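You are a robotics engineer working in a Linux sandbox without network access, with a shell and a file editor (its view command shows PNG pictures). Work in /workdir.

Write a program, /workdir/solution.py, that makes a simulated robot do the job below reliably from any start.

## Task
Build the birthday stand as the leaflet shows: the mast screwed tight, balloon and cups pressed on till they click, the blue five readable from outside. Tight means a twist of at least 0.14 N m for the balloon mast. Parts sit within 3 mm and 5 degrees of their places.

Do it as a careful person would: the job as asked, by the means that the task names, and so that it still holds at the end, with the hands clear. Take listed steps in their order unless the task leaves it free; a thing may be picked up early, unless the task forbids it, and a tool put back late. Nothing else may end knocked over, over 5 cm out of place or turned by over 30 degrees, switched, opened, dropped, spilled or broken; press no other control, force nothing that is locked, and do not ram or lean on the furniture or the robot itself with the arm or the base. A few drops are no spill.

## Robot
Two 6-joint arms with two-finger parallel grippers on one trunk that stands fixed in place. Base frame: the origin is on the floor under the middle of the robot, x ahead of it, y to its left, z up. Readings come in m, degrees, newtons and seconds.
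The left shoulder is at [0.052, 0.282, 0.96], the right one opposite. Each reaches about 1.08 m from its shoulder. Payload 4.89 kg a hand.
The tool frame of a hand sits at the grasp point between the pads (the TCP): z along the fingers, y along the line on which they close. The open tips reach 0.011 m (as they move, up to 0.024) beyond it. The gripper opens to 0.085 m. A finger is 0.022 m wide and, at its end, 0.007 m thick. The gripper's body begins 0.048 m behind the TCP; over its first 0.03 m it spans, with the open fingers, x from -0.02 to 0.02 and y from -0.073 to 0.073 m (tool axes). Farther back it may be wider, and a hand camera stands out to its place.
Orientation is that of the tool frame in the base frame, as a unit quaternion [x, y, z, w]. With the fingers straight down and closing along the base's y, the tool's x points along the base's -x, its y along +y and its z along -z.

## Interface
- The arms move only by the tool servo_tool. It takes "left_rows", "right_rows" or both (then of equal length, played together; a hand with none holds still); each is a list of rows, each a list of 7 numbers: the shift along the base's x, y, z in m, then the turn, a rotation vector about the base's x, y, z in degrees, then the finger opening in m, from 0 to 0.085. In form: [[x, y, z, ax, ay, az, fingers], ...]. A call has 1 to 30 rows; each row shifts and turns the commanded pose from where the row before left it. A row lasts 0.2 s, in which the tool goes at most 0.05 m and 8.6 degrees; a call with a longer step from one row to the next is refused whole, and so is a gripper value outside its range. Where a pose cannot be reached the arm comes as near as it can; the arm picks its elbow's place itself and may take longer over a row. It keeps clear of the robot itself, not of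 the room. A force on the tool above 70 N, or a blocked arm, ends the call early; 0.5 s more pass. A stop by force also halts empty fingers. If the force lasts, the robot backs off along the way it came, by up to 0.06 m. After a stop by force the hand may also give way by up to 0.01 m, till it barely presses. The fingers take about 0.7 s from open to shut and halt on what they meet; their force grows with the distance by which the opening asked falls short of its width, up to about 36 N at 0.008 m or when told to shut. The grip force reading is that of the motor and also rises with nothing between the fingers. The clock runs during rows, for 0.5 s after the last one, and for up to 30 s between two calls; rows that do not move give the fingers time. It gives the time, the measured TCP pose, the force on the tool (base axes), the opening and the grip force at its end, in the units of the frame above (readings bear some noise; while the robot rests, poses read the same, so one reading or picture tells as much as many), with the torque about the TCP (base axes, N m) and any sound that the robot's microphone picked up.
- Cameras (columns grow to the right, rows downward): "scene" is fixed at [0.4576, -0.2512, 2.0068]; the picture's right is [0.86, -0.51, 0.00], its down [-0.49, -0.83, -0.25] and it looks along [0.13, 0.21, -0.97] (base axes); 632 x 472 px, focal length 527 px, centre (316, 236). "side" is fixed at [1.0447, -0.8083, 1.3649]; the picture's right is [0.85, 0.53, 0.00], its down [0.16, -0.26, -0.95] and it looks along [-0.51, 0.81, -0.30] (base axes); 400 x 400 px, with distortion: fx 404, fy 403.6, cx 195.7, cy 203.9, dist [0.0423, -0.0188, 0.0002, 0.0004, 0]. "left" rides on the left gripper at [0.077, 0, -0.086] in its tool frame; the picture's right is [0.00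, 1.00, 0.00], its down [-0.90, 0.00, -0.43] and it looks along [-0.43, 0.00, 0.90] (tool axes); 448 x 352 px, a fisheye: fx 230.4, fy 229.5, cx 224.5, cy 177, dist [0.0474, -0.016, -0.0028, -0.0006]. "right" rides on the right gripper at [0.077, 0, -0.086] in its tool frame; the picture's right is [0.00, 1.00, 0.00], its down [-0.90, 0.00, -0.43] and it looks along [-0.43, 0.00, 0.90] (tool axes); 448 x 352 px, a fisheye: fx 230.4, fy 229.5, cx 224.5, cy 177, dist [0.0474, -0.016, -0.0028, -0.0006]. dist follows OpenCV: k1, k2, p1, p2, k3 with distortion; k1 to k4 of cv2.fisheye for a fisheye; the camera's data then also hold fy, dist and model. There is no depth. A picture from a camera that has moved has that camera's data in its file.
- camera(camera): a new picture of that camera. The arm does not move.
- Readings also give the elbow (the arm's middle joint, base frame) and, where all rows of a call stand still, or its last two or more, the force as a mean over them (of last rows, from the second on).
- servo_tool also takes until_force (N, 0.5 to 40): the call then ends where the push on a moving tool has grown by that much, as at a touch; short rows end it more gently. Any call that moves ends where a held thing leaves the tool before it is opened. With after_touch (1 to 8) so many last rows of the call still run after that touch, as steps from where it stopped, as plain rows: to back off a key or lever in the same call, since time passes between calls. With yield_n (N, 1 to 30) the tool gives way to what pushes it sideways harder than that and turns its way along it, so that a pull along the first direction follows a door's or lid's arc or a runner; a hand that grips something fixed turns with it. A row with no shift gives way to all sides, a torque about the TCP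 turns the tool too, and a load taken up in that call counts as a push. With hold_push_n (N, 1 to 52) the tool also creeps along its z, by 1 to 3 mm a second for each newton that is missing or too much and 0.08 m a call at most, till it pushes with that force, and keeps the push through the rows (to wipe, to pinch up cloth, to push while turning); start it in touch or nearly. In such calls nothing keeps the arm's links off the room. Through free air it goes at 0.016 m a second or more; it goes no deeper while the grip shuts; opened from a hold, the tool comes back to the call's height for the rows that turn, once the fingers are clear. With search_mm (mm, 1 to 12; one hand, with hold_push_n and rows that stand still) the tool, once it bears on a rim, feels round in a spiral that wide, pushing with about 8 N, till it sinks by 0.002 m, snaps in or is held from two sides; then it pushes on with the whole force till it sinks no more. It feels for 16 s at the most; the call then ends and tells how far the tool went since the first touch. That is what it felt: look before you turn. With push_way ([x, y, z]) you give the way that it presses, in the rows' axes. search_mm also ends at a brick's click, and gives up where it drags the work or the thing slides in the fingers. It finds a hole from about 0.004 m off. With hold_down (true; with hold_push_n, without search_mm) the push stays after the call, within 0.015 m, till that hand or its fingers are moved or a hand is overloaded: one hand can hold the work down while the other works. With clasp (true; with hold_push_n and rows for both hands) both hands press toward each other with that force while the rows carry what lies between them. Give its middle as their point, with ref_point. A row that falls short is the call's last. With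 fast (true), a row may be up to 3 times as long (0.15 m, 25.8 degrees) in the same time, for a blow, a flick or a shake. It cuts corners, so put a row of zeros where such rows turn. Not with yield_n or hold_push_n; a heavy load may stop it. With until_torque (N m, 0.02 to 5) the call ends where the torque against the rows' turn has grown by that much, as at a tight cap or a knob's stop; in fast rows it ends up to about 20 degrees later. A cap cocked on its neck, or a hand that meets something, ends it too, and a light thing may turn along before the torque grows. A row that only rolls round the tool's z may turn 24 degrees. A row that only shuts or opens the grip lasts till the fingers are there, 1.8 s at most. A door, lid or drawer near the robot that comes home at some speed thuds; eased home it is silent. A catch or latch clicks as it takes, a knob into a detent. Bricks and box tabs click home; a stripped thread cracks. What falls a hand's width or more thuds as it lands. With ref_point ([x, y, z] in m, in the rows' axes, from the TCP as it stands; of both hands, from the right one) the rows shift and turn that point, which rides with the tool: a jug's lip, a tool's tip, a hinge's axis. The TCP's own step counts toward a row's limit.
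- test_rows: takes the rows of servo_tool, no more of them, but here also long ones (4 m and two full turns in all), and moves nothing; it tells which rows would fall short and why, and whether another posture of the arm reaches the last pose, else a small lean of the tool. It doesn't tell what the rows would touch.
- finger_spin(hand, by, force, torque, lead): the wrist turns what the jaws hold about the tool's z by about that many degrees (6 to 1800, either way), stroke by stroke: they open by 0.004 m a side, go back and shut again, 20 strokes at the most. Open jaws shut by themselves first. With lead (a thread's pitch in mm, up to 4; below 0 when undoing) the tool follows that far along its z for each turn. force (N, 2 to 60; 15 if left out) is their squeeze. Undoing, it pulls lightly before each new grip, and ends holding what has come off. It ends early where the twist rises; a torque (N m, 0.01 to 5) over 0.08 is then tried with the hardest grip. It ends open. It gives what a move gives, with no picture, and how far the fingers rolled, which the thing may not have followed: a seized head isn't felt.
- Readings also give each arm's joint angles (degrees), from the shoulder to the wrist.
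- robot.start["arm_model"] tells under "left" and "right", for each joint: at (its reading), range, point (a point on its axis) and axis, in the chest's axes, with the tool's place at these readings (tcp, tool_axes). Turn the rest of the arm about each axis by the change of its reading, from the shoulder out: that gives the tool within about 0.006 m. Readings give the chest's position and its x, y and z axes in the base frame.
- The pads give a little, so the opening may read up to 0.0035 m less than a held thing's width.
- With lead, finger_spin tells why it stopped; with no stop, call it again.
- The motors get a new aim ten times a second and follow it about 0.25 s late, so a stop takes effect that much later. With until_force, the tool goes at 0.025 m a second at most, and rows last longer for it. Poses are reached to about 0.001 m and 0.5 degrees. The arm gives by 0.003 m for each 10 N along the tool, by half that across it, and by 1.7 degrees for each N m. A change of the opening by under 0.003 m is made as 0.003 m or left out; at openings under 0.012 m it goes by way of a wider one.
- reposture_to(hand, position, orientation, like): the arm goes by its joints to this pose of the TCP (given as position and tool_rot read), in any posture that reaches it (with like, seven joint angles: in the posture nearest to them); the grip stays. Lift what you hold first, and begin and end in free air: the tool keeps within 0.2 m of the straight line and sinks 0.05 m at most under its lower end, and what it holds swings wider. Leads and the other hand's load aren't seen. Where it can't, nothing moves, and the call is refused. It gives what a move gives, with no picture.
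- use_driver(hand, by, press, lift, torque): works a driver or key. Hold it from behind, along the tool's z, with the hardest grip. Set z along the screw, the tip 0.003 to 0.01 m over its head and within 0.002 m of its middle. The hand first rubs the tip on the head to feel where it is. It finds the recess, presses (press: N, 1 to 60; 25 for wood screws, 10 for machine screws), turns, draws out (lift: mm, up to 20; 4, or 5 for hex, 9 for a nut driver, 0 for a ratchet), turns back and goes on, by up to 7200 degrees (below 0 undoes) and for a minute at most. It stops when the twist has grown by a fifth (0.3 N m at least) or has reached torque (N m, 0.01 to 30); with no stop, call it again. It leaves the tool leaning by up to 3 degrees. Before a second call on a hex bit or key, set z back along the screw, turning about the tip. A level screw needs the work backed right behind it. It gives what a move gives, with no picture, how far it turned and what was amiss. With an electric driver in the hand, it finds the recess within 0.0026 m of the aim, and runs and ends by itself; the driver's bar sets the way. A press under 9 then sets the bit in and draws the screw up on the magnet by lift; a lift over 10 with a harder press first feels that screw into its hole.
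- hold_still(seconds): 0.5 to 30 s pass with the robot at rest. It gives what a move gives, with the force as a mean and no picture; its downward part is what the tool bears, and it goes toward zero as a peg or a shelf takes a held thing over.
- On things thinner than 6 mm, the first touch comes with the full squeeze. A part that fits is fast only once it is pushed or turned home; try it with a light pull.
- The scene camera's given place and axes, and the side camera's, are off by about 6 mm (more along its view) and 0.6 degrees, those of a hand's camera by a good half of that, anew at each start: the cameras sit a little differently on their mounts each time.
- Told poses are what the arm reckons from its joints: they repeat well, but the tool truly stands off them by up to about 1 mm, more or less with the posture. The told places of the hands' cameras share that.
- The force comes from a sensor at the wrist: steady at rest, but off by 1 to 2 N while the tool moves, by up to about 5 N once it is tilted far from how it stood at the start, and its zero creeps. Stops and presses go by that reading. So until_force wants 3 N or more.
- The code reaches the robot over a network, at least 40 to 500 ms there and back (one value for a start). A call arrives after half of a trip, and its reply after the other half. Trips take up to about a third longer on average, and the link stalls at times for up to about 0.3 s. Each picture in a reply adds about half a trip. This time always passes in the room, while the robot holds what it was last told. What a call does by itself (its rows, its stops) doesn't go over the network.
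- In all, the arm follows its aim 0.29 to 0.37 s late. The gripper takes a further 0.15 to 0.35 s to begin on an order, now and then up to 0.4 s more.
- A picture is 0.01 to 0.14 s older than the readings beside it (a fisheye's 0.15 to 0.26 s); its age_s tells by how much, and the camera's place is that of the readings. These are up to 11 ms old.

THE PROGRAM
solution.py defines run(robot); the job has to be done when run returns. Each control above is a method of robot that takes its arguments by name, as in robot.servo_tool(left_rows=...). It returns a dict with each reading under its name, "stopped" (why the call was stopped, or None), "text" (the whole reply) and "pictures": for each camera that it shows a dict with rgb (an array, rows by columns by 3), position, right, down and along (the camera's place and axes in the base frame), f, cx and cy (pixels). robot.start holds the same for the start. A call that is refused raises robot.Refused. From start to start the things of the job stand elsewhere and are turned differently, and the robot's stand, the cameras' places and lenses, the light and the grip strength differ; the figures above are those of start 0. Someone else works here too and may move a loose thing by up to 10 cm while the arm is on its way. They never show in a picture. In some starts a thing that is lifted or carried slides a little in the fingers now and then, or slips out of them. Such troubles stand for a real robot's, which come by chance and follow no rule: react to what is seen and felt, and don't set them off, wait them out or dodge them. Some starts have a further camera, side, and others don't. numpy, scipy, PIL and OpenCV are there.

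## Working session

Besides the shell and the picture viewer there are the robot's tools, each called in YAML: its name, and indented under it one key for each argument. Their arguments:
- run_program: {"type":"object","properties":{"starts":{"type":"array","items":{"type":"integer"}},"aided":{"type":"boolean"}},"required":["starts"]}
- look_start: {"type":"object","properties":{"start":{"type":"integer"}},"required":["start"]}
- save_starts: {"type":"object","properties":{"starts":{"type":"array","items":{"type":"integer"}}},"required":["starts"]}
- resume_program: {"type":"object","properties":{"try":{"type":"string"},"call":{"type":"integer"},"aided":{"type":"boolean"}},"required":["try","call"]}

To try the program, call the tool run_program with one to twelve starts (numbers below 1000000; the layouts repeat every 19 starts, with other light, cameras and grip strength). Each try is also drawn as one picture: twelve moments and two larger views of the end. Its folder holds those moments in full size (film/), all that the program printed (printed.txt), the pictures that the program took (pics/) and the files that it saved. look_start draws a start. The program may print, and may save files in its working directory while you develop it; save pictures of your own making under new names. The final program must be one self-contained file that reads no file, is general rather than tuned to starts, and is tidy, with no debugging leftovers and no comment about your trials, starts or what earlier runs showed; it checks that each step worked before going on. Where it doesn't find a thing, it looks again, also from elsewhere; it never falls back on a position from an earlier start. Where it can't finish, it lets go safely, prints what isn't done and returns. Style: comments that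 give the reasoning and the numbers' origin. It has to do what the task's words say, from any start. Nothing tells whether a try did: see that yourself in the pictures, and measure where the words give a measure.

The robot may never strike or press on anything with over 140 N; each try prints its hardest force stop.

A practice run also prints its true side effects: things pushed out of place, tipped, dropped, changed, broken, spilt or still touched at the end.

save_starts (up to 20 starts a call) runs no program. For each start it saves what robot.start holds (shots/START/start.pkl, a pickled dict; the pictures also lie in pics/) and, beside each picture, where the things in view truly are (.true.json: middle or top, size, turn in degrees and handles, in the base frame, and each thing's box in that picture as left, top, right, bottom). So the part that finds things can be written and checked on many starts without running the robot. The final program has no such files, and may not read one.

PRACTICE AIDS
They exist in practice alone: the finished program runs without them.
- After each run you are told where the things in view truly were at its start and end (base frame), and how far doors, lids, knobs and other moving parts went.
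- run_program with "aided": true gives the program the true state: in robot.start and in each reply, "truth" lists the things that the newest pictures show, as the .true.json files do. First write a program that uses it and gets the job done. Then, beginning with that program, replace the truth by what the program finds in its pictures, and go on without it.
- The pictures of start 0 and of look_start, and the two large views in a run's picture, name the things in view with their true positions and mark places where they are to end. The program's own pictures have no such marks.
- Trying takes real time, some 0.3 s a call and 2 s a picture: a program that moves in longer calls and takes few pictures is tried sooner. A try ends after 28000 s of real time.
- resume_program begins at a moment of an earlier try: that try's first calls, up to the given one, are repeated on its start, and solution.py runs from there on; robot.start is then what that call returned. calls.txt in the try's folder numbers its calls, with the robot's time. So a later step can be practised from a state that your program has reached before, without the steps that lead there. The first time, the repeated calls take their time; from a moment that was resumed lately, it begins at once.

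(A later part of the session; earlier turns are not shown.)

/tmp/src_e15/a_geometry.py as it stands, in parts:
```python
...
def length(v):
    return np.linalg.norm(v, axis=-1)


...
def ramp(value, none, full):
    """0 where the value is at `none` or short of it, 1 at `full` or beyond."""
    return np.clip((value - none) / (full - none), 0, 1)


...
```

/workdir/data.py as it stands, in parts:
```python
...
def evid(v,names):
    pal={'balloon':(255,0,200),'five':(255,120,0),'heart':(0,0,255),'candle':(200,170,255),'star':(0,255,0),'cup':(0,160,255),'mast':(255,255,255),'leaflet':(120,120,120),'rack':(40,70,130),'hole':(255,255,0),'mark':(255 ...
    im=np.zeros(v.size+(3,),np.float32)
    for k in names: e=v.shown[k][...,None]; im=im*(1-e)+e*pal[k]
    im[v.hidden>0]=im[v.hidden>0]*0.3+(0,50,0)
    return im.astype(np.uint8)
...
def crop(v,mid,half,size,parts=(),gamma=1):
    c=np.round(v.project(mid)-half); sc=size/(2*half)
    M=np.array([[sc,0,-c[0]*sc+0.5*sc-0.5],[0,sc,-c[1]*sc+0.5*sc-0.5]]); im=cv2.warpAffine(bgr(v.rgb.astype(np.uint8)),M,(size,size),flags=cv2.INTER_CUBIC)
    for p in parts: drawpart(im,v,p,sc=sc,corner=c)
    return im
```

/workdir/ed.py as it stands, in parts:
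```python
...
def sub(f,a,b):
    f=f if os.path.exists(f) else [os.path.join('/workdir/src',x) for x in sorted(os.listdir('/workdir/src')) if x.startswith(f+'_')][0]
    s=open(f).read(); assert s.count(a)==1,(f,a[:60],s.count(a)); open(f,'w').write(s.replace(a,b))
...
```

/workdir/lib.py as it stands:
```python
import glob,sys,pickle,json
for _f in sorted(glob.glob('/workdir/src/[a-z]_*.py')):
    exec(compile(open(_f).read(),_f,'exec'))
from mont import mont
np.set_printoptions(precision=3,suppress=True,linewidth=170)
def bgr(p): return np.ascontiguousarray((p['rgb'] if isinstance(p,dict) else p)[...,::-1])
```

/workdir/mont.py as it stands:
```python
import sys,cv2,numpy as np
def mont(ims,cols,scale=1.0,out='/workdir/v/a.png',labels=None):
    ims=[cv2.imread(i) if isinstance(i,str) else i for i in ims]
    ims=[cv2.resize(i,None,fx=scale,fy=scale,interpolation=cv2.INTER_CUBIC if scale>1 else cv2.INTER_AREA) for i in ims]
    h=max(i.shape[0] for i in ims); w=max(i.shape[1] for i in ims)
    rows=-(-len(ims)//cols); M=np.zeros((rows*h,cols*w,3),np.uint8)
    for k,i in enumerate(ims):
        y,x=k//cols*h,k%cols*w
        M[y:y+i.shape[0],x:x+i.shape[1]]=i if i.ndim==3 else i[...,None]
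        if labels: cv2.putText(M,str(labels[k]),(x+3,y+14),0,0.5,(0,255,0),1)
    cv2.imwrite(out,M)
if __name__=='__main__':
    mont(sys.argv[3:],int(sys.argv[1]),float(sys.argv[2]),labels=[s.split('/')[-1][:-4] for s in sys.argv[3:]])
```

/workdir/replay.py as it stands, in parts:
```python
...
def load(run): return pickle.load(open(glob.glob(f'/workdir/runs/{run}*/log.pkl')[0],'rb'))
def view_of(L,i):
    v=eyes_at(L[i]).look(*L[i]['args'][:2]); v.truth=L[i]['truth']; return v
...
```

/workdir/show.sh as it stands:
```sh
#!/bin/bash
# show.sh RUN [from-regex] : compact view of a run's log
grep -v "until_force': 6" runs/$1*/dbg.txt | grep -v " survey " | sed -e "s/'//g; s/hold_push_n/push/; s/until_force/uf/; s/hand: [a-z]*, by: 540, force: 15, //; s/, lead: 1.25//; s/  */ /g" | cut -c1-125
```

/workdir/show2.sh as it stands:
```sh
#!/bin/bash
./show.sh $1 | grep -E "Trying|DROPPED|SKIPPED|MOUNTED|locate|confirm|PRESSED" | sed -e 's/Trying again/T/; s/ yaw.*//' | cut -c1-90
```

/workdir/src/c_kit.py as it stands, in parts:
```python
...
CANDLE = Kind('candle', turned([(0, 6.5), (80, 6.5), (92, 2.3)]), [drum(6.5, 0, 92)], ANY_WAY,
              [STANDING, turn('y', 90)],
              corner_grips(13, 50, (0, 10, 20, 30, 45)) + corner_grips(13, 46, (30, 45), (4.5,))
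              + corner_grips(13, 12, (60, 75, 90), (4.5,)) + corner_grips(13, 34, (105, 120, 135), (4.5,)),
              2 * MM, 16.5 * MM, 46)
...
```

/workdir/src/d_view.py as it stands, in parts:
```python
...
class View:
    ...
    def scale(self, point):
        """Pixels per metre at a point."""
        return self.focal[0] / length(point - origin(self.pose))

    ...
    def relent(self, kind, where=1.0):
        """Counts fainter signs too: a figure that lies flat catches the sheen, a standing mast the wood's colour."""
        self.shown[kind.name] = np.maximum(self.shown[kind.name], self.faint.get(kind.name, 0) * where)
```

```bash
cd /workdir && cat src/e_find.py
```

```text
# ---------------------------------------------------------------------------------------------
# Finding things: first roughly, by colour and outline, then closely, by their edges
# ---------------------------------------------------------------------------------------------

def guess_stand(view, middle, half):
    """The stand's pose from its rim and its ring of sites, sought within `half` of `middle`, or None."""
    step = 2 * MM
    points, pixels = view.level_map(middle, half + STAND_RADIUS + 0.01, step)
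    level = blur(sample(view.log, pixels), 1.0)
    slope = cv2.Sobel(level, -1, 1, 0) + 1j * cv2.Sobel(level, -1, 0, 1)
    # Squaring the slope makes an edge count the same whichever side of it is brighter.
    edges = (slope ** 2).sum(-1) / ((np.abs(slope) ** 2).sum(-1) + 0.04) * view.open_at(pixels)
    ticks = np.arange(-62, 63) * step
    offset = ticks[None, :] + 1j * ticks[:, None]
    ring = np.exp(-0.5 * ((np.abs(offset) - STAND_RADIUS) / step) ** 2)
    kernel = ring * np.exp(2j * np.angle(offset)) / ring.sum()
    rim = cv2.filter2D(edges.real, -1, kernel.real) + cv2.filter2D(edges.imag, -1, kernel.imag)
    peaks = np.argwhere(rim == ndimage.maximum_filter(rim, 5))
    peaks = peaks[np.argsort(-rim[tuple(peaks.T)])[:6]]

    # Each used site shows a hole or a part; the blank ones and the wood between the sites are plain.
    marks = blur(view.shown['mark'], 3 * MM * view.scale(middle))
    used = np.array([origin(hole.pose) for hole in HOLES])
    plain = origin(site_pose(np.array([*BLANK_SITES * 4, *range(0, 360, 36)], float)))
    turns = turn('z', np.arange(0, 360, 1.5))
    best, best_score = None, 0.45
    for row, column in peaks:
        guesses = pose(points[row, column]) @ turns
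        score = rim[row, column]
        for sites, sign in ((used, 1), (plain, -1)):
            at = view.project(carry(guesses, sites))
            seen = view.open_at(at)
            score = score + sign * (np.minimum(sample(marks, at), 0.6) * seen).sum(1) / (seen.sum(1) + 1)
        if score.max() > best_score:
            best, best_score = guesses[score.argmax()], score.max()
    return best


def resting(kind, turned_as, middle, ground):
    """A part turned in some way, with its middle over a point and resting on the ground."""
    p = pose(middle - carry(turned_as, kind.middle)) @ turned_as
    height, sunk = ground(kind, p)
    return Part(kind, pose((0, 0, height - kind.lowest(p))) @ p, sunk=sunk)


def match(view, shown, hidden, kind, turns, middle, reach, ground):
    """Slides the outline for each way of resting over the picture near `middle`; gives the best Part.

    Its score is the overlap over the union of outline and colour, which also punishes colour that
    spills out round the outline.
    """
    radius, rim = 22, 30                                    # every part is drawn to the same size, px
    zoom = radius / (kind.radius * view.scale(middle))
    slack = int(reach * view.scale(middle) * zoom) + 1
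    centre = view.project(middle)
    ticks = np.arange(-rim - slack, rim + slack + 1) / zoom
    pixels = centre + np.stack(np.meshgrid(ticks, ticks), -1)
    seen = view.open_at(pixels, hidden).astype(np.float32)
    colour = sample(shown if zoom > 0.7 else blur(shown, 0.4 / zoom), pixels) * seen
    best = Part(kind, pose(middle), 0.0)
    for turned_as in turns:
        height = resting(kind, turned_as, middle, ground).middle[2]
        guess = resting(kind, turned_as, view.on_level(centre, height), ground)
        at = view.project(guess.middle)
        fine = paint(np.zeros((2 * (2 * rim + 1),) * 2, np.uint8), map(view.project, guess.pieces()),
                     at + 0.5 - (rim + 0.5) / zoom, 2 * zoom)
        inside = cv2.resize(fine.astype(np.float32), None, fx=0.5, fy=0.5, interpolation=cv2.INTER_AREA)
        halo = cv2.dilate(inside, np.ones((9, 9), np.uint8)) - inside
        overlap, spill, area = (cv2.matchTemplate(a, b, cv2.TM_CCORR)
                                for a, b in ((colour, inside), (colour, halo), (seen, inside)))
        score = overlap / (0.7 * area + 0.3 * inside.sum() + spill + 1e-6)
        row, column = np.unravel_index(score.argmax(), score.shape)
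        if score.max() > best.score:
            spot = view.on_level(pixels[rim + row, rim + column], guess.middle[2])
            best = replace(resting(kind, turned_as, spot, ground), score=float(score.max()))
    return best


def overlap(view, part, hidden):
    """The same score for a part at a given pose."""
    pieces = part.pieces()
    pixels = view.project(np.concatenate(pieces))
    low = np.clip(pixels.min(0) - 6, 0, np.array(view.size[::-1]) - 1).astype(int)
    high = np.maximum(pixels.max(0).astype(int) + 7, low + 1)
    window = np.s_[low[1]:high[1], low[0]:high[0]]
    seen = hidden[window] == 0
    inside = paint(np.zeros(seen.shape, np.uint8), np.split(pixels, np.cumsum([len(p) for p in pieces[:-1]], dtype=int)), low)
    halo = cv2.dilate(inside, np.ones((13, 13), np.uint8)) - inside
    colour = view.shown[part.kind.name][window] * seen
    return float((colour * inside).sum() / (0.8 * (inside * seen).sum() + 0.2 * inside.sum() + (colour * halo).sum() + 30))


def match_any_way(view, shown, hidden, kind, middle, ground):
    """Tries every way of resting and every heading, then the best one more finely."""
    best, best_trust, plain = None, 1.0, False
    for rest in kind.rests:
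        upright = abs(rest[2, 2]) > 0.99
        headings = np.arange(0, 360 / len(kind.twins) if upright else 360, 15)
        found = match(view, shown, hidden, kind, turn('z', headings) @ rest, middle, 0.6 * kind.radius, ground)
        trust = 1.0 if rest is kind.rests[0] else 0.8       # an odd way of resting has to be plainly better
        if best is None or found.score * trust > best.score * best_trust:
            best, best_trust, plain = found, trust, upright and kind.round
    if best.score < 0.2:
        return best
    turns = turn('z', [0] if plain else np.arange(-9, 10, 3)) @ pose(axes=best.pose[:3, :3])
    best = match(view, shown, hidden, kind, turns, best.middle, 0.15 * kind.radius, ground)
    return replace(best, score=best.score * best_trust)


def detect(view, kind, hidden, allowed, ground, level, tries):
    """Parts of a kind, best first, from the strongest patches of its colour among the allowed pixels."""
    shown = view.shown[kind.name]
    left = shown * allowed * (hidden == 0)
    if not left.any():
        return []
    scale = view.scale(view.on_level(ndimage.center_of_mass(allowed)[::-1], level))
    shrink = min(1.0, 12 / (kind.radius * scale))
    found = []
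    for _ in range(tries):
        density = blur(cv2.resize(left, None, fx=shrink, fy=shrink, interpolation=cv2.INTER_AREA),
                       0.3 * kind.radius * scale * shrink)
        if density.max() < 0.08:
            break
        peak = (np.array(np.unravel_index(density.argmax(), density.shape))[::-1] + 0.5) / shrink - 0.5
        middle = view.on_level(peak, level + carry(kind.rests[0], kind.middle)[2] - kind.lowest(kind.rests[0]))
        part = match_any_way(view, shown, hidden, kind, middle, ground)
        spent = np.zeros(view.size, np.uint8)
        cv2.circle(spent, tuple(int(v) for v in peak), int(0.4 * kind.radius * scale) + 1, 1, -1)
        if part.score > 0.2:
            view.cover(part.pieces(), spent)
            if all(length(part.middle - other.middle) > 15 * MM for other in found):
                found.append(part)
        left = left * (cv2.dilate(spent, np.ones((5, 5), np.uint8)) == 0)
    return sorted(found, key=lambda part: -part.score)


def outline(view, pieces, hidden):
    """Base-frame points along the visible outline of convex pieces, with its outward normals in the picture."""
    points, normals, hulls = [], [], [view.project(piece) for piece in pieces]
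    for piece, pixels in zip(pieces, hulls):
        order = cv2.convexHull(pixels.astype(np.float32), returnPoints=False)[:, 0]
        following = np.roll(order, -1)
        sides = pixels[following] - pixels[order]
        ends = np.r_[0, np.cumsum(length(sides))]
        where = np.interp(np.arange(0.5, ends[-1], 1.5), ends, np.arange(len(ends)))
        side, share = where.astype(int), (where % 1)[:, None]
        points.append(piece[order[side]] * (1 - share) + piece[following[side]] * share)
        normals.append(unit(sides[side] @ [[0, -1], [1, 0]]))
    points, normals = np.concatenate(points), np.concatenate(normals)
    pixels = view.project(points)
    keep = view.open_at(pixels + 2 * normals, hidden) & view.open_at(pixels - 2 * normals, hidden)
    if len(pieces) > 1 and keep.any():                      # drop the seams between the pieces
        corner = pixels[keep].min(0) - 5
        union = paint(np.zeros((3 * (pixels[keep].max(0) + 5 - corner)).astype(int)[::-1], np.uint8), hulls, corner, 3)
        for out in (0.7, 2.0):
            keep &= sample(union, ((pixels + out * normals - corner + 0.5) * 3 - 0.5).round()) == 0
    return points[keep], normals[keep]


def edges_near(view, shown, pixels, normals, reach):
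    """The four best edges on each normal: their offsets in pixels, and how well each suits (0 to 1).

    An edge suits if it runs along the outline, and the more so if the part's colour ends there.
    """
    ticks = np.arange(-reach - 2, reach + 2.1, 0.5)
    line = pixels[:, None] + ticks[:, None] * normals[:, None]
    by_column, by_row = (sample(slope, line) for slope in view.slopes)
    nx, ny = normals.T[..., None, None]
    across, lengthwise = length(by_column * nx + by_row * ny), length(by_row * nx - by_column * ny)
    before, here, after = across[:, 3:-5], across[:, 4:-4], across[:, 5:-3]
    own = sample(shown, line)
    suits = (((here > before) & (here >= after)) * ramp(here - lengthwise[:, 4:-4], 0.008, 0.06)
             * (0.55 + 0.45 * own[:, :-8]) * (1 - 0.6 * own[:, 8:]))
    offsets = ticks[4:-4] + 0.25 * (before - after) / np.minimum(before - 2 * here + after, -1e-6) * (suits > 0)
    best = np.argsort(-suits, axis=1)[:, :4]
    return np.take_along_axis(offsets, best, 1), np.take_along_axis(suits, best, 1)


@dataclass
class Sighting:
    """A part to be fitted in a view, and the pixels that other things hide."""
    view: View
    part: Part
    hidden: np.ndarray
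    weight: float = 1.0


def fit_edges(sightings, frames, sigmas, reach):
    """Finds the step that lays the outlines on edges that are at most `reach` pixels off.

    frames(step) gives for each sighting the frame in which its part's pose counts, and sigmas say how
    far each number of the step is expected to stray from zero. Gives the step and the share of the
    visible outline that lies on an edge.
    """
    # Light and shade make a thing look a little bigger or smaller. A last unknown takes that up,
    # or it would be read as distance.
    sigmas = np.r_[sigmas, 0.5 * MM]
    step, random = np.zeros(len(sigmas)), np.random.default_rng(0)         # the step counts in sigmas
    for first, reach in ((True, reach), (False, 3), (False, 2)):
        rows = []
        tried = [frames(((step + d) * sigmas)[:-1]) for d in np.r_[[0 * step], 1e-3 * np.eye(len(step))[:-1]]]
        for s, placed in zip(sightings, np.swapaxes(tried, 0, 1)):
            points, normals = outline(s.view, s.part.shape(placed[0]), s.hidden)
            if len(points):
                pixels = s.view.project(carry(placed @ inverse(placed[0]), points))
                swell = s.view.scale(points) * sigmas[-1]
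                rows.append((np.c_[dot(pixels[1:] - pixels[0], normals).T * 1e3, swell], np.full(len(points), s.weight),
                             *edges_near(s.view, s.view.shown[s.part.kind.name],
                                         pixels[0] + step[-1] * swell[:, None] * normals, normals, reach)))
        if sum(len(row[1]) for row in rows) < 15:
            return (step * sigmas)[:-1], 0.0
        slopes, weight, offsets, suits = map(np.concatenate, zip(*rows))
        offsets = offsets + (slopes @ step)[:, None]

        def support(moved, width):
            return suits * np.exp(-0.5 * ((moved[..., None] - offsets) / width) ** 2)

        if first:                           # a narrowing random search, so that a near edge cannot trap the fit
            trials, every = random.normal(size=(500, len(step))), len(weight) // 120 + 1
            for width in np.geomspace(max(reach / 4, 1), 1, 4):
                moved = trials @ slopes[::every].T
                near = suits[::every] * np.exp(-0.5 * ((moved[..., None] - offsets[::every]) / width) ** 2)
                merit = 60 * np.average(near.max(-1), 1, weight[::every]) - 0.5 * dot(trials, trials)
                best = trials[np.argsort(-merit)[:25]]
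                spread = np.linalg.inv(np.eye(len(step)) * 4 + slopes.T @ slopes / (len(slopes) * width ** 2) * 2)
                trials = np.r_[best, np.repeat(best, 12, 0) + random.multivariate_normal(0 * step, spread, 300)]
            step = best[0]
        for width in (1.3, 1.0, 0.8):
            near = support(slopes @ step, width)
            trust = 0.5 * weight * near.max(1)
            edge = np.take_along_axis(offsets, near.argmax(1)[:, None], 1)[:, 0]
            step = np.linalg.solve(slopes.T @ (trust[:, None] * slopes) + np.eye(len(step)), slopes.T @ (trust * edge))
    return (step * sigmas)[:-1], float(np.average(support(slopes @ step, 1.0).max(1), weights=weight))


def settle(views, part, hiddens, about, sigmas, reach=10):
    """Fits one part in several views. It may shift along and turn about the axes of the pose `about`."""
    def moved(step):
        return about @ nudge(step) @ inverse(about)

    # A view that shows the part end on has a short outline, but tells as much as any other.
    extents = np.array([len(outline(view, part.shape(), hidden)[0]) + 30 for view, hidden in zip(views, hiddens)])
    sightings = [Sighting(view, part, hidden, weight) for view, hidden, weight in zip(views, hiddens, extents.mean() / extents)]
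    step, quality = fit_edges(sightings, lambda step: [moved(step)] * len(views),
                              np.r_[sigmas[:3], np.radians(sigmas[3:])], reach)
    return replace(part.moved(moved(step)), score=quality)


def likelier(usual, unusual):
    """Of two fits, the one with more freedom is only believed if it is plainly better."""
    return unusual if unusual.score > usual.score + 0.07 else usual


def tumble(views, part, hiddens):
    """Fits of a part that may lie or lean in any way: it climbs by colour from scattered turns, then fits edges."""
    kind, random = part.kind, np.random.default_rng(0)

    def merit(frame):
        return sum(overlap(view, Part(kind, frame @ pose(-kind.middle)), hidden) for view, hidden in zip(views, hiddens))

    def apart(a, b):
        return angle(z_axis(a), z_axis(b)) if kind.round else swing(a @ kind.twins, b).min()

    def leaders(frames, count):
        kept = []
        for frame in sorted(frames, key=merit, reverse=True):
            if len(kept) < count and all(apart(frame, other) > 25 for other in kept):
                kept.append(frame)
        return kept

    def climb(frame):
        best = merit(frame)
        for spread in np.geomspace(1, 0.15, 120):
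            tried = frame @ nudge(spread * random.normal(size=6) * np.repeat([3 * MM, 0.17], 3))
            score = merit(tried)
            if score > best:
                frame, best = tried, score
        return frame

    turns = Rotation.from_quat(random.normal(size=(200 if kind.round else 1200, 4))).as_matrix()
    return [settle(views, Part(kind, frame @ pose(-kind.middle)), hiddens, frame, [1.5 * MM] * 3 + [5] * 3, 6)
            for frame in leaders(map(climb, leaders(pose(part.middle, turns), 4 if kind.round else 10)), 4)]


def slide(view, part, hidden, reach):
    """Fits a part that can only shift and turn on the level, by up to about `reach` pixels."""
    shift = 0.4 * reach / view.scale(part.middle)
    return settle([view], part, [hidden], pose(part.middle),
                  [shift, shift, 1e-6, 1e-4, 1e-4, min(np.degrees(shift / part.kind.radius), 10)], reach)
```

```bash
cd /workdir && for r in 70 72 73; do echo "== $r"; ./show2.sh 031_start$r | awk '/MOUNTED five/,0' | cut -c1-70 | head -70; done
```

```text
== 70
MOUNTED five felt True
 #842 confirm candle 0.77 err [ 0.3 -0.8 0.6] tilt 0.0/0
 #847 locate 0.65 err [ 0.3 -0.5 1. ] tilt 0.3/0
DROPPED candle at [ 0.7322 -0.0663 1.1194] share 0.96
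T: dropped.
 #929 confirm candle 0.77 err [-0.1 0.9 0.6] tilt 0.0/0
 #934 locate 0.63 err [0.1 0.2 0.6] tilt 0.4/0
MOUNTED candle felt True
 #1030 confirm candle 0.75 err [0.3 0. 0.6] tilt 0.0/0
 #1035 locate 0.61 err [ 0.3 -0.4 0.5] tilt 0.3/0
MOUNTED candle felt True
 #1126 confirm candle 0.78 err [ 0.6 -1.4 0.6] tilt 0.0/0
 #1132 locate 0.67 err [ 0.6 -0.6 0.3] tilt 0.3/0
MOUNTED candle felt True
 #1240 confirm candle 0.78 err [ 0.6 -1.9 0.6] tilt 0.0/0
 #1246 locate 0.69 err [ 0.6 -0. 0.3] tilt 0.3/0
DROPPED candle at [0.5017 0.0284 1.1002] share 0.40
T: dropped.
 #1266 confirm candle 0.64 err [ 0.7 7.6 -12.4] tilt 0.0/0
 #1271 locate 0.71 err [ 0.6 -0.9 0.6] tilt 0.2/0
MOUNTED candle felt True
T: no candle is to be seen.
T: no candle is to be seen.
T: no candle is to be seen.
T: no candle is to be seen.
T: no candle is to be seen.
T: no candle is to be seen.
T: no candle is to be seen.
T: no candle is to be seen.
T: no candle is to be seen.
SKIPPED candle
== 72
MOUNTED five felt True
 #846 confirm candle 0.74 err [ 0.3 -0.6 0.9] tilt 0.0/0
 #851 locate 0.67 err [0.1 0.3 1.1] tilt 0.1/0
DROPPED candle at [ 0.6982 -0.0895 1.1207] share 1.01
T: dropped.
 #872 confirm candle 0.79 err [ 0.2 -1.1 0.9] tilt 0.0/0
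 #877 locate 0.70 err [-0.1 -0.1 0.6] tilt 0.2/0
MOUNTED candle felt True
 #914 confirm candle 0.61 err [ 1.1 -1.4 0.9] tilt 0.0/0
 #919 locate 0.64 err [ 0.8 -0.1 0.8] tilt 0.1/0
MOUNTED candle felt True
 #954 confirm candle 0.69 err [ 0.2 -1.3 0.9] tilt 0.0/0
 #959 locate 0.61 err [ 0.2 -0.1 0.8] tilt 0.3/0
MOUNTED candle felt True
 #994 confirm candle 0.68 err [-0. -1.8 0.9] tilt 0.0/0
 #999 locate 0.61 err [-0. 0.3 1.2] tilt 0.1/0
DROPPED candle at [ 0.5246 -0.0594 1.1201] share 0.97
T: dropped.
 #1019 confirm candle 0.43 err [0.3 0.1 0.4] tilt 90.0/90
 #1024 locate 0.62 err [0.6 0.5 0.1] tilt 89.9/90
T: the candle had to be pushed into the open.
 #1040 confirm candle 0.28 err [-36.1 27. 40.9] tilt 0.0/90
T: the views of the candle disagree.
 #1057 confirm candle 0.35 err [-9.1 5.5 1.4] tilt 90.0/90
 #1062 locate 0.43 err [-4.8 8. 1.6] tilt 90.0/90
T: the candle had to be pushed into the open.
 #1078 confirm candle 0.25 err [-7. -1.3 1.4] tilt 90.0/90
 #1083 locate 0.42 err [ 2. 1.5 -0.3] tilt 87.2/90
T: no clear way to get at the candle.
 #1090 confirm candle 0.23 err [-7.7 -2.7 1.4] tilt 90.0/90
 #1094 locate 0.38 err [ 2.8 3.1 -3.1] tilt 82.0/90
T: no clear way to get at the candle.
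 #1101 confirm candle 0.24 err [-6.6 -2.9 1.4] tilt 90.0/90
T: the views of the candle disagree.
 #1113 confirm candle 0.23 err [-7.6 -1.8 1.4] tilt 90.0/90
T: the views of the candle disagree.
T: the candle is not where it was seen.
SKIPPED candle
T: the candle is not where it was seen.
 #1205 confirm candle 0.65 err [-3.1 -0.5 0.4] tilt 90.0/90
 #1210 locate 0.68 err [0.7 0.8 0.1] tilt 90.0/90
 #1215 locate 0.71 err [0.5 0.6 0.3] tilt 89.9/90
MOUNTED candle felt True
== 73
MOUNTED five felt True
 #849 confirm candle 0.76 err [1.1 0.7 1.2] tilt 0.0/0
 #854 locate 0.73 err [1.2 0.1 0.7] tilt 0.1/0
DROPPED candle at [0.6172 0.1259 1.1134] share 0.24
T: dropped.
 #875 confirm candle 0.61 err [0.3 0.8 1.2] tilt 0.0/0
 #881 locate 0.63 err [ 0.7 -0.7 1. ] tilt 0.3/0
MOUNTED candle felt True
 #916 confirm candle 0.81 err [ 0.4 -1.1 1.2] tilt 0.0/0
 #921 locate 0.72 err [ 0.2 -0.8 1. ] tilt 0.2/0
MOUNTED candle felt True
 #957 confirm candle 0.76 err [-0.3 -1. 1.2] tilt 0.0/0
 #967 locate 0.70 err [-0.6 -0.2 1.1] tilt 0.3/0
MOUNTED candle felt True
 #1010 confirm candle 0.67 err [-0. -2.9 1.2] tilt 0.0/0
 #1015 locate 0.62 err [-0. -0.4 1. ] tilt 0.5/0
DROPPED candle at [ 0.5543 -0.0329 1.1205] share 0.91
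T: dropped.
 #1034 confirm candle 0.52 err [ 1. -0.1 0.7] tilt 90.0/90
 #1040 locate 0.56 err [ 1.4 -0.2 0.5] tilt 90.3/90
T: the candle had to be pushed into the open.
 #1056 confirm candle 0.38 err [-5.7 -5.1 1.7] tilt 90.0/90
T: the views of the candle disagree.
 #1081 confirm candle 0.24 err [ 1. -1.2 -10.3] tilt 90.0/110
 #1086 locate 0.55 err [-2.9 4.1 5.9] tilt 109.3/110
 #1096 locate 0.68 err [ 0.9 -0.2 2. ] tilt 110.1/110
MOUNTED candle felt True
T: no candle is to be seen.
 #1206 confirm candle 0.21 err [ 13.2 -68.2 41.2] tilt 0.0/90
T: the views of the candle disagree.
T: no candle is to be seen.
T: no candle is to be seen.
T: no candle is to be seen.
T: no candle is to be seen.
T: no candle is to be seen.
 #1353 confirm candle 0.23 err [ 3.9 -2.6 1.7] tilt 90.0/90
T: the views of the candle disagree.
T: no candle is to be seen.
SKIPPED candle
```

```bash
cd /workdir && cat /tmp/t36.py; cat src/d_view.py
```

```text
"""mast detections in all views of a run between calls"""
import sys,time; sys.path[:0]=['/workdir']
from replay import *
from multiprocessing import Pool
L=load(sys.argv[1]); a,b=map(int,sys.argv[2:4]); K=KINDS[sys.argv[4] if len(sys.argv)>4 else 'mast']
def one(j):
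    cv2.setNumThreads(1)
    r=L[j]; e=eyes_at(r); v=view_of(L,j); T=e.table; T.loose=[p for p in T.loose if p.kind is not K]; pt=r['args'][1]; rad=.55 if r['args'][0]=='scene' else .17
    t=[np.array(t['centre']) for t in v.truth if NAMES.get(t['name'])==K.name]
    f=T.spot(v,[K],pt,rad); v.relent(K); g=T.spot(v,[K],pt,rad)
    d=lambda p:'%.2f/e%.0f'%(p.score,min([length(p.middle-c)*1000 for c in t]+[999]))
    inview=any(v.open_at(v.project(c[None]))[0] and length((c-pt)[:2])<rad for c in t)
    return f"{r['n']}{r['args'][0][0]}{'*' if inview else ''} {[d(p) for p in f]} {[d(p) for p in g]}".replace("'","") if f or g or inview else None
J=[j for j,r in enumerate(L) if r['what']=='look' and a<=r['n']<=b and r['state']['leaflet']]
print('; '.join(x for x in Pool(2).map(one,J) if x), len(J))

# ---------------------------------------------------------------------------------------------
# Pictures
# ---------------------------------------------------------------------------------------------

def sample(image, pixels):
    """The image at the pixels (column, row), interpolated."""
    flat = np.asarray(pixels, np.float32).reshape(-1, pixels.shape[-2], 2)
    values = cv2.remap(image, flat, None, cv2.INTER_LINEAR, borderMode=cv2.BORDER_REPLICATE)
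    return values.reshape(pixels.shape[:-1] + image.shape[2:])


def blur(image, sigma):
    return cv2.GaussianBlur(image, (0, 0), sigma)


def paint(canvas, outlines, corner=(0, 0), zoom=1):
    """Fills the convex hull of each set of pixels; the canvas starts at `corner` of the picture."""
    for pixels in outlines:
        fine = np.clip((pixels - corner + 0.5) * zoom - 0.5, -2e4, 2e4) * 16
        cv2.fillConvexPoly(canvas, cv2.convexHull(fine.round().astype(np.int32)), 1, shift=4)
    return canvas


class View:
    """A picture with its camera, whose told pose is corrected by `trim`."""

    def __init__(self, picture, trim=np.eye(4)):
        axes = np.array([picture['right'], picture['down'], picture['along']]).T
        self.told = pose(picture['position'], Rotation.from_matrix(axes).as_matrix())
        self.pose = self.told @ trim
        self.focal = np.array([picture['f'], picture.get('fy', picture['f'])])
        self.centre = np.array([picture['cx'], picture['cy']])
        self.fisheye = picture['dist'] if picture.get('model') == 'fisheye' else None
        self.rgb = picture['rgb'].astype(np.float32)
        self.size = self.rgb.shape[:2]
        # In logarithms, shade and a camera's colour cast are both mere offsets.
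        self.log = np.log(self.rgb + 8)
        smooth = blur(np.log(self.rgb + 24), 0.7)          # the offset keeps the grain of dark pixels down
        self.slopes = [cv2.Sobel(smooth, -1, *order, scale=1 / 8) for order in ((1, 0), (0, 1))]
        self.hidden = np.zeros(self.size, np.uint8)
        self.shown, self.faint = {}, {}
        if self.fisheye is not None:                        # the lens leaves the corners black
            rows, columns = np.indices(self.size)
            self.hidden[np.hypot(columns - self.centre[0], rows - self.centre[1]) > 245] = 1

    def bend(self, off_axis):
        """Fisheye: distance from the picture's centre, in focal lengths, for an angle off the axis."""
        return off_axis * np.polyval([*self.fisheye[::-1], 1], off_axis ** 2)

    def project(self, points):
        local = (points - origin(self.pose)) @ self.pose[:3, :3]
        if self.fisheye is None:
            return local[..., :2] / np.maximum(local[..., 2:], 1e-3) * self.focal + self.centre
        off_axis = np.minimum(np.arctan2(length(local[..., :2]), local[..., 2]), 1.5)
        return unit(local[..., :2]) * self.bend(off_axis)[..., None] * self.focal + self.centre

    def rays(self, pixels):
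        flat = (np.asarray(pixels, float) - self.centre) / self.focal
        if self.fisheye is None:
            off_axis = np.arctan(length(flat))
        else:
            table = np.linspace(0, 1.4, 300)
            off_axis = np.interp(length(flat), self.bend(table), table)
        local = np.concatenate([unit(flat) * np.sin(off_axis)[..., None], np.cos(off_axis)[..., None]], -1)
        return local @ self.pose[:3, :3].T

    def on_level(self, pixels, z):
        """Where the rays meet a level plane; far away for those that never do."""
        rays, eye = self.rays(pixels), origin(self.pose)
        return eye + rays * ((z - eye[2]) / np.minimum(rays[..., 2], -1e-3))[..., None]

    def scale(self, point):
        """Pixels per metre at a point."""
        return self.focal[0] / length(point - origin(self.pose))

    def sight(self, point):
        return unit(point - origin(self.pose))

    def open_at(self, pixels, hidden=None):
        """Which pixels are inside the picture and not hidden."""
        inside = ((pixels > 1) & (pixels < np.array(self.size[::-1]) - 2)).all(-1)
        column, row = np.moveaxis(np.where(inside[..., None], pixels, 0).round().astype(int), -1, 0)
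        return inside & ((self.hidden if hidden is None else hidden)[row, column] == 0)

    def cover(self, solids, canvas=None):
        """Paints convex solids, given by their points, as hidden."""
        ahead = [p[(p - origin(self.pose)) @ z_axis(self.pose) > 0.015] for p in solids]
        return paint(self.hidden if canvas is None else canvas, [self.project(p) for p in ahead if len(p) > 2])

    def showing(self, block):
        """The pixels that show the upper face of a block too big for its edges to count as straight."""
        rows, columns = np.indices(self.size)[:, ::2, ::2]
        eye, rays, normal = origin(self.pose), self.rays(np.stack([columns, rows], -1) + 0.5), z_axis(block.place)
        reach = (carry(block.place, block.half * UP) - eye) @ normal / (rays @ normal)
        hit = (reach > 0) & (block.distance(eye + reach[..., None] * rays) < 0.1 * MM)
        return cv2.resize(hit.astype(np.uint8), self.size[::-1], interpolation=cv2.INTER_NEAREST)

    def level_map(self, middle, half, step):
        """Base-frame points of a square level grid, and the pixels that show them."""
        ticks = np.arange(-half, half + step / 2, step)
        points = middle + np.stack(np.broadcast_arrays(ticks[None, :], ticks[:, None], 0), -1)
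        return points, self.project(points)

    def read_colours(self, middle):
        """Fills `shown`: for each kind, how much each pixel looks like it, from 0 to 1.

        Colours count from the bare wood round `middle`, which takes out light and colour cast. The
        bounds lie between the clusters that the parts and the wood form in these coordinates.
        """
        pixels = self.level_map(middle, 0.3, 0.006)[1].reshape(-1, 2)
        ground = sample(self.log, pixels)[self.open_at(pixels)]
        if len(ground) < 50:
            raise Setback('the camera sees none of the table')
        warm = ground[:, 0] - ground[:, 2]
        ground = ground[(warm >= np.percentile(warm, 30)) & (ground[:, 1] >= np.percentile(ground[:, 1], 30))]
        tint = blur(self.log, 0.6) - np.median(ground, axis=0)
        red, blue, light = tint[..., 0] - tint[..., 1], tint[..., 2] - tint[..., 1], tint[..., 1]
        ruddy = red + 0.35 * blue           # a measure of hue that sheen leaves unchanged on wood
        # Sheen whitens whole patches of the table, so pale things are also told from what is round them.
        window = int(np.clip(0.04 * self.scale(middle), 10, 60)) * 2 + 1
        local = blur(self.log, 0.6) - np.log(cv2.medianBlur(self.rgb.astype(np.uint8), window) + np.float32(8))
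        yellow = ramp(np.maximum(blue, local[..., 2] - local[..., 1] - 0.1), -0.15, -0.4)
        glint = ramp(np.minimum(light, local[..., 1]), 0.12, 0.28) * ramp(red, 0.0, -0.06) * ramp(blue, 0.5, 0.4)
        # Glare on the floor is as pale as paper, but has no print on it.
        disc = cv2.getStructuringElement(cv2.MORPH_ELLIPSE, (window, window))
        paper = ramp(light + blue, 0.0, 0.2) * ramp(blue, 0.05, 0.15)
        paper = paper * cv2.dilate(ramp(blur(local[..., 2], 1.0), -0.25, -0.4), disc)
        self.shown = {
            'balloon': ramp(blue, 0.3, 0.55) * ramp(red, -0.12, 0.05),
            'five': ramp(blue - red, 0.4, 0.65) * ramp(red, -0.02, -0.14),
            'heart': ramp(red, 0.35, 0.6) * ramp(blue, -0.8, -0.5),
            'candle': ramp(ruddy, 0.2, 0.3) * ramp(red, 0.75, 0.55) * ramp(blue, -0.1, 0.0) * ramp(blue, 0.55, 0.4)
            * ramp(light, -1.4, -1.0),
            'star': yellow,
            'cup': np.maximum(yellow, glint),
            'mast': ramp(np.minimum(light + blue, local[..., 2]), 0.08, 0.3) * ramp(blue, 0.0, 0.1) * ramp(blue, 0.55, 0.4),
            'leaflet': cv2.morphologyEx(paper, cv2.MORPH_CLOSE, disc),
            'rack': ramp(ruddy - 0.1 * light, 0.03, 0.07) * ramp(light, 0.1, 0.0) * ramp(light, -1.4, -1.0),
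            'hole': ramp(local[..., 1], -0.1, -0.5),
            'mark': ramp(length(local), 0.2, 0.7)}
        redder, bluer, lighter = local[..., 0] - local[..., 1], local[..., 2] - local[..., 1], local[..., 1]
        self.faint = {
            'star': ramp(lighter, 0.15, 0.28) * ramp(redder, 0.06, 0.0),
            'heart': ramp(redder, 0.1, 0.2) * ramp(np.abs(bluer - 0.1), 0.35, 0.2),
            'mast': np.maximum(ramp(bluer - redder, 0.04, 0.14), 0.6 * ramp(lighter, -0.1, -0.2) * ramp(redder, 0.04, 0.0))}

    def relent(self, kind, where=1.0):
        """Counts fainter signs too: a figure that lies flat catches the sheen, a standing mast the wood's colour."""
        self.shown[kind.name] = np.maximum(self.shown[kind.name], self.faint.get(kind.name, 0) * where)
```

View /workdir/runs/031_start70/film.png

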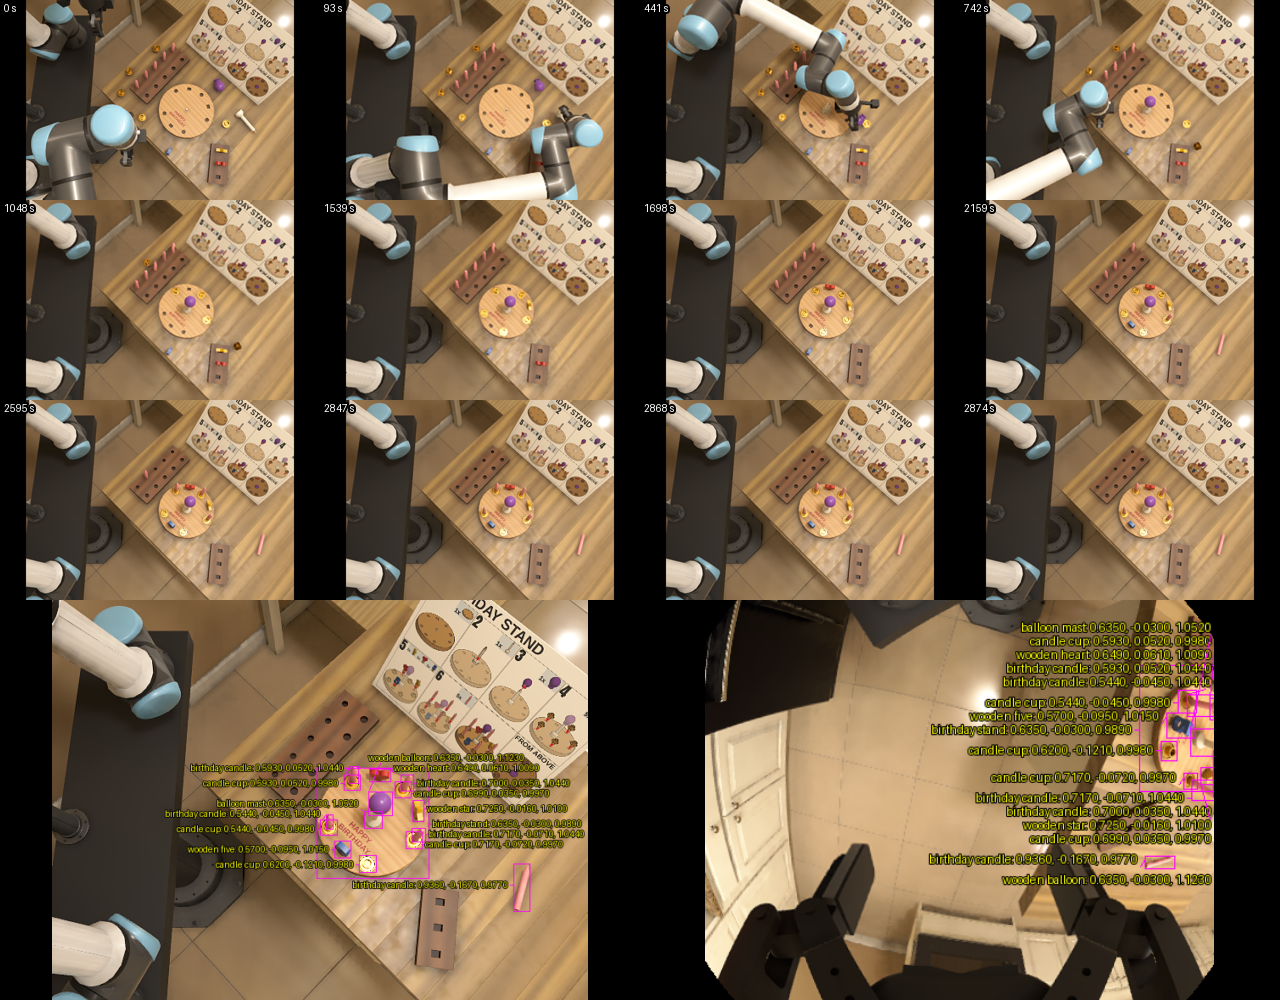

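```bash
cd /workdir && sed -n 30,60p data.py; cat > /tmp/t42.py <<'E'
"""crops of lying candles, with evidence"""
import sys; sys.path[:0]=['/workdir']
from replay import *
rows=[]
for run in sys.argv[1:]:
    L=load(run); got={'scene':[], 'hand':[]}
    for j,r in enumerate(L):
        if r['what']=='look' and r['state']['leaflet']:
            for t in r['truth']:
                if 'birthday candle' in t['name'] and t['tilt']>45:
                    got['scene' if r['args'][0]=='scene' else 'hand'].append((j,t))
    pan=[]
    for key,n in (('scene',2),('hand',4)):
        c=got[key]
        if key=='hand':
            c=[(j,t) for j,t in c if length((np.array(t['centre'])-L[j]['args'][1])[:2])<0.17]
        for k in np.linspace(0,len(c)-1,n).astype(int) if c else []:
            j,t=c[k]; v=view_of(L,j); m=np.array(t['centre']); half=0.07*v.scale(m)
            a=crop(v,m,half,200); w=copy.copy(v); v.relent(CANDLE); w.rgb=evid(v,['candle'])[...,::-1].astype(np.float32)
            pan.append(np.vstack([a,crop(w,m,half,200)]))
    while len(pan)<6: pan.append(np.zeros((400,200,3),np.uint8))
    rows.append(np.hstack(pan))
cv2.imwrite('v/a.png',np.vstack(rows))
E
python3 /tmp/t42.py 031_start70 031_start72 031_start73 031_start74
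```

```text
    c=np.round(v.project(mid)-half); sc=size/(2*half)
    M=np.array([[sc,0,-c[0]*sc+0.5*sc-0.5],[0,sc,-c[1]*sc+0.5*sc-0.5]]); im=cv2.warpAffine(bgr(v.rgb.astype(np.uint8)),M,(size,size),flags=cv2.INTER_CUBIC)
    for p in parts: drawpart(im,v,p,sc=sc,corner=c)
    return im
```

View /workdir/v/a.png

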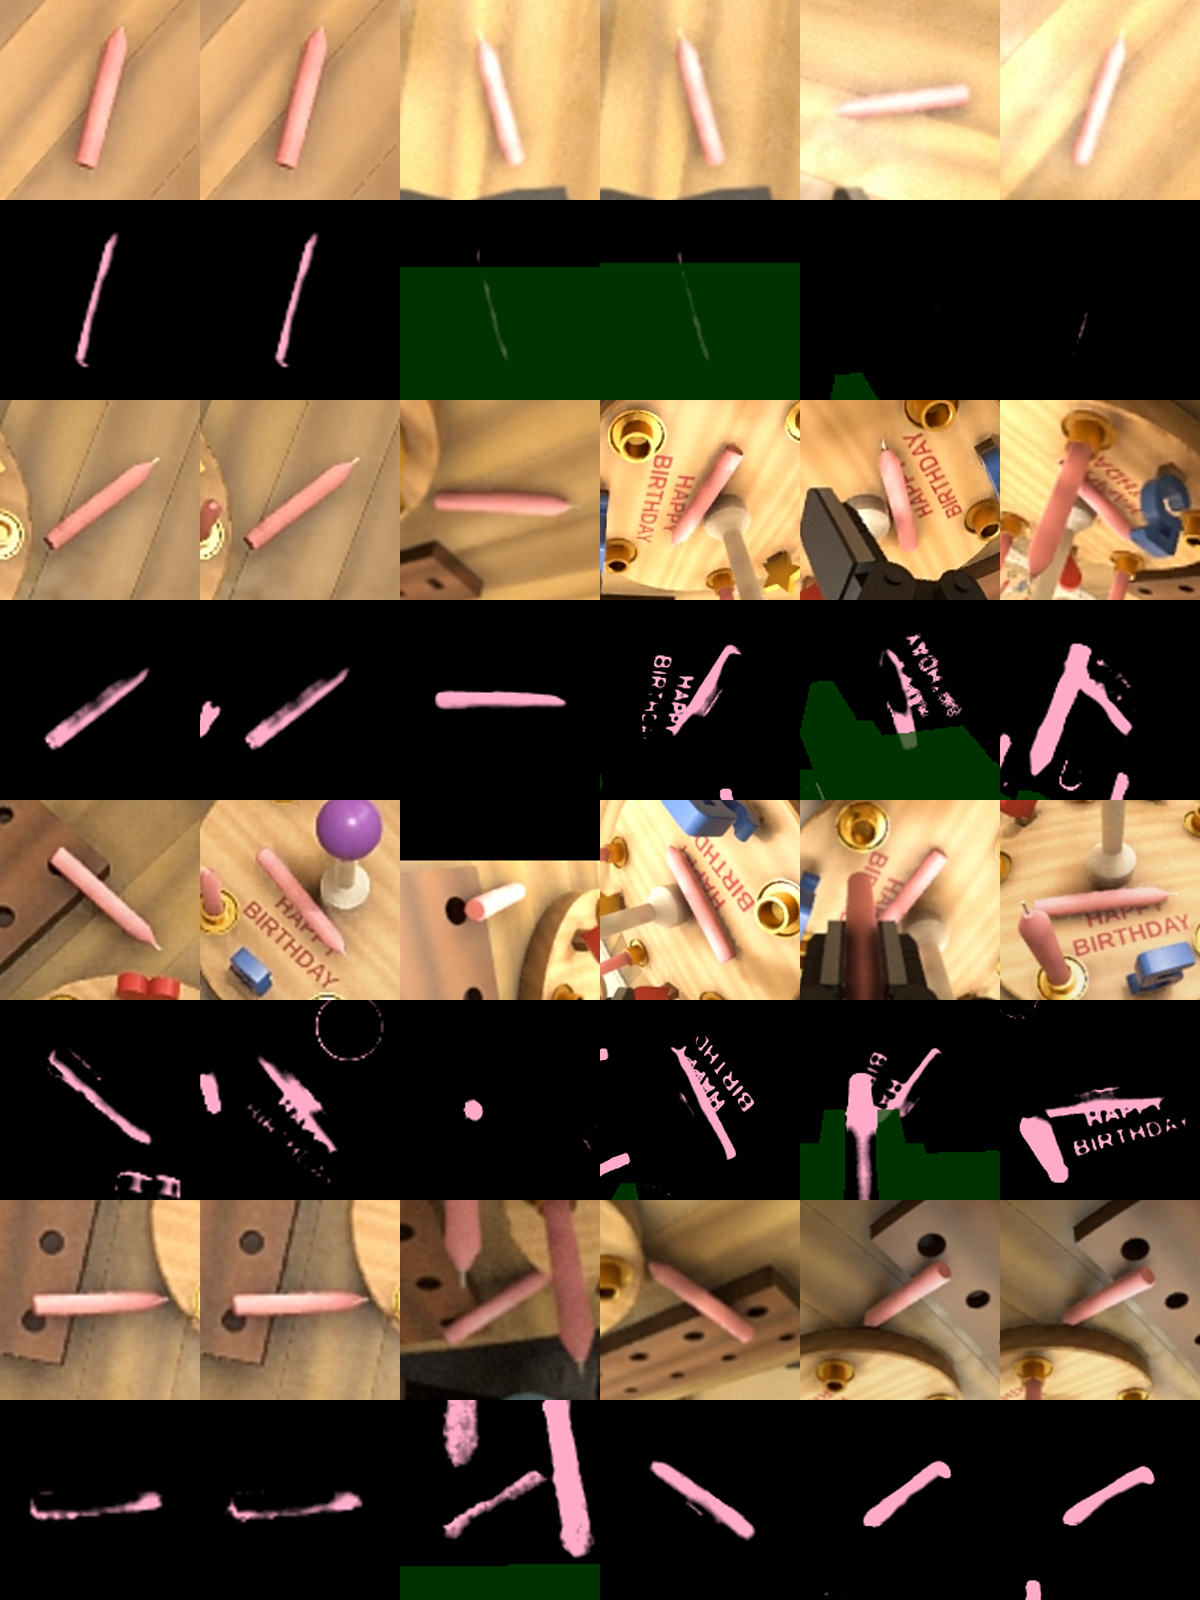

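```bash
cd /workdir && cp -r src /tmp/src_e21 && cat ed.py && python3 - <<'E'
from ed import *
sub('d',"""            'heart': ramp(redder, 0.1, 0.2)""","""            'candle': ramp(bluer, 0.07, 0.15) * ramp(bluer + redder, 0.02, 0.1) * ramp(lighter, -0.1, 0.0),
            'heart': ramp(redder, 0.1, 0.2)""")
sub('d',"a figure that lies flat catches the sheen","a part that lies flat catches the sheen")
E
cat lib.py | head -20; python3 /tmp/t42.py 031_start70 031_start72 031_start73 031_start74
```

```text
import os
def sub(f,a,b):
    f=f if os.path.exists(f) else [os.path.join('/workdir/src',x) for x in sorted(os.listdir('/workdir/src')) if x.startswith(f+'_')][0]
    s=open(f).read(); assert s.count(a)==1,(f,a[:60],s.count(a)); open(f,'w').write(s.replace(a,b))
def between(f,a,b,new):
    f=f if os.path.exists(f) else [os.path.join('/workdir/src',x) for x in sorted(os.listdir('/workdir/src')) if x.startswith(f+'_')][0]
    s=open(f).read(); assert s.count(a)==1,(f,a[:60],s.count(a)); i=s.index(a); j=len(s) if b is None else s.index(b,i+1); open(f,'w').write(s[:i]+new+s[j:])
import glob,sys,pickle,json
for _f in sorted(glob.glob('/workdir/src/[a-z]_*.py')):
    exec(compile(open(_f).read(),_f,'exec'))
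from mont import mont
np.set_printoptions(precision=3,suppress=True,linewidth=170)
def bgr(p): return np.ascontiguousarray((p['rgb'] if isinstance(p,dict) else p)[...,::-1])
```

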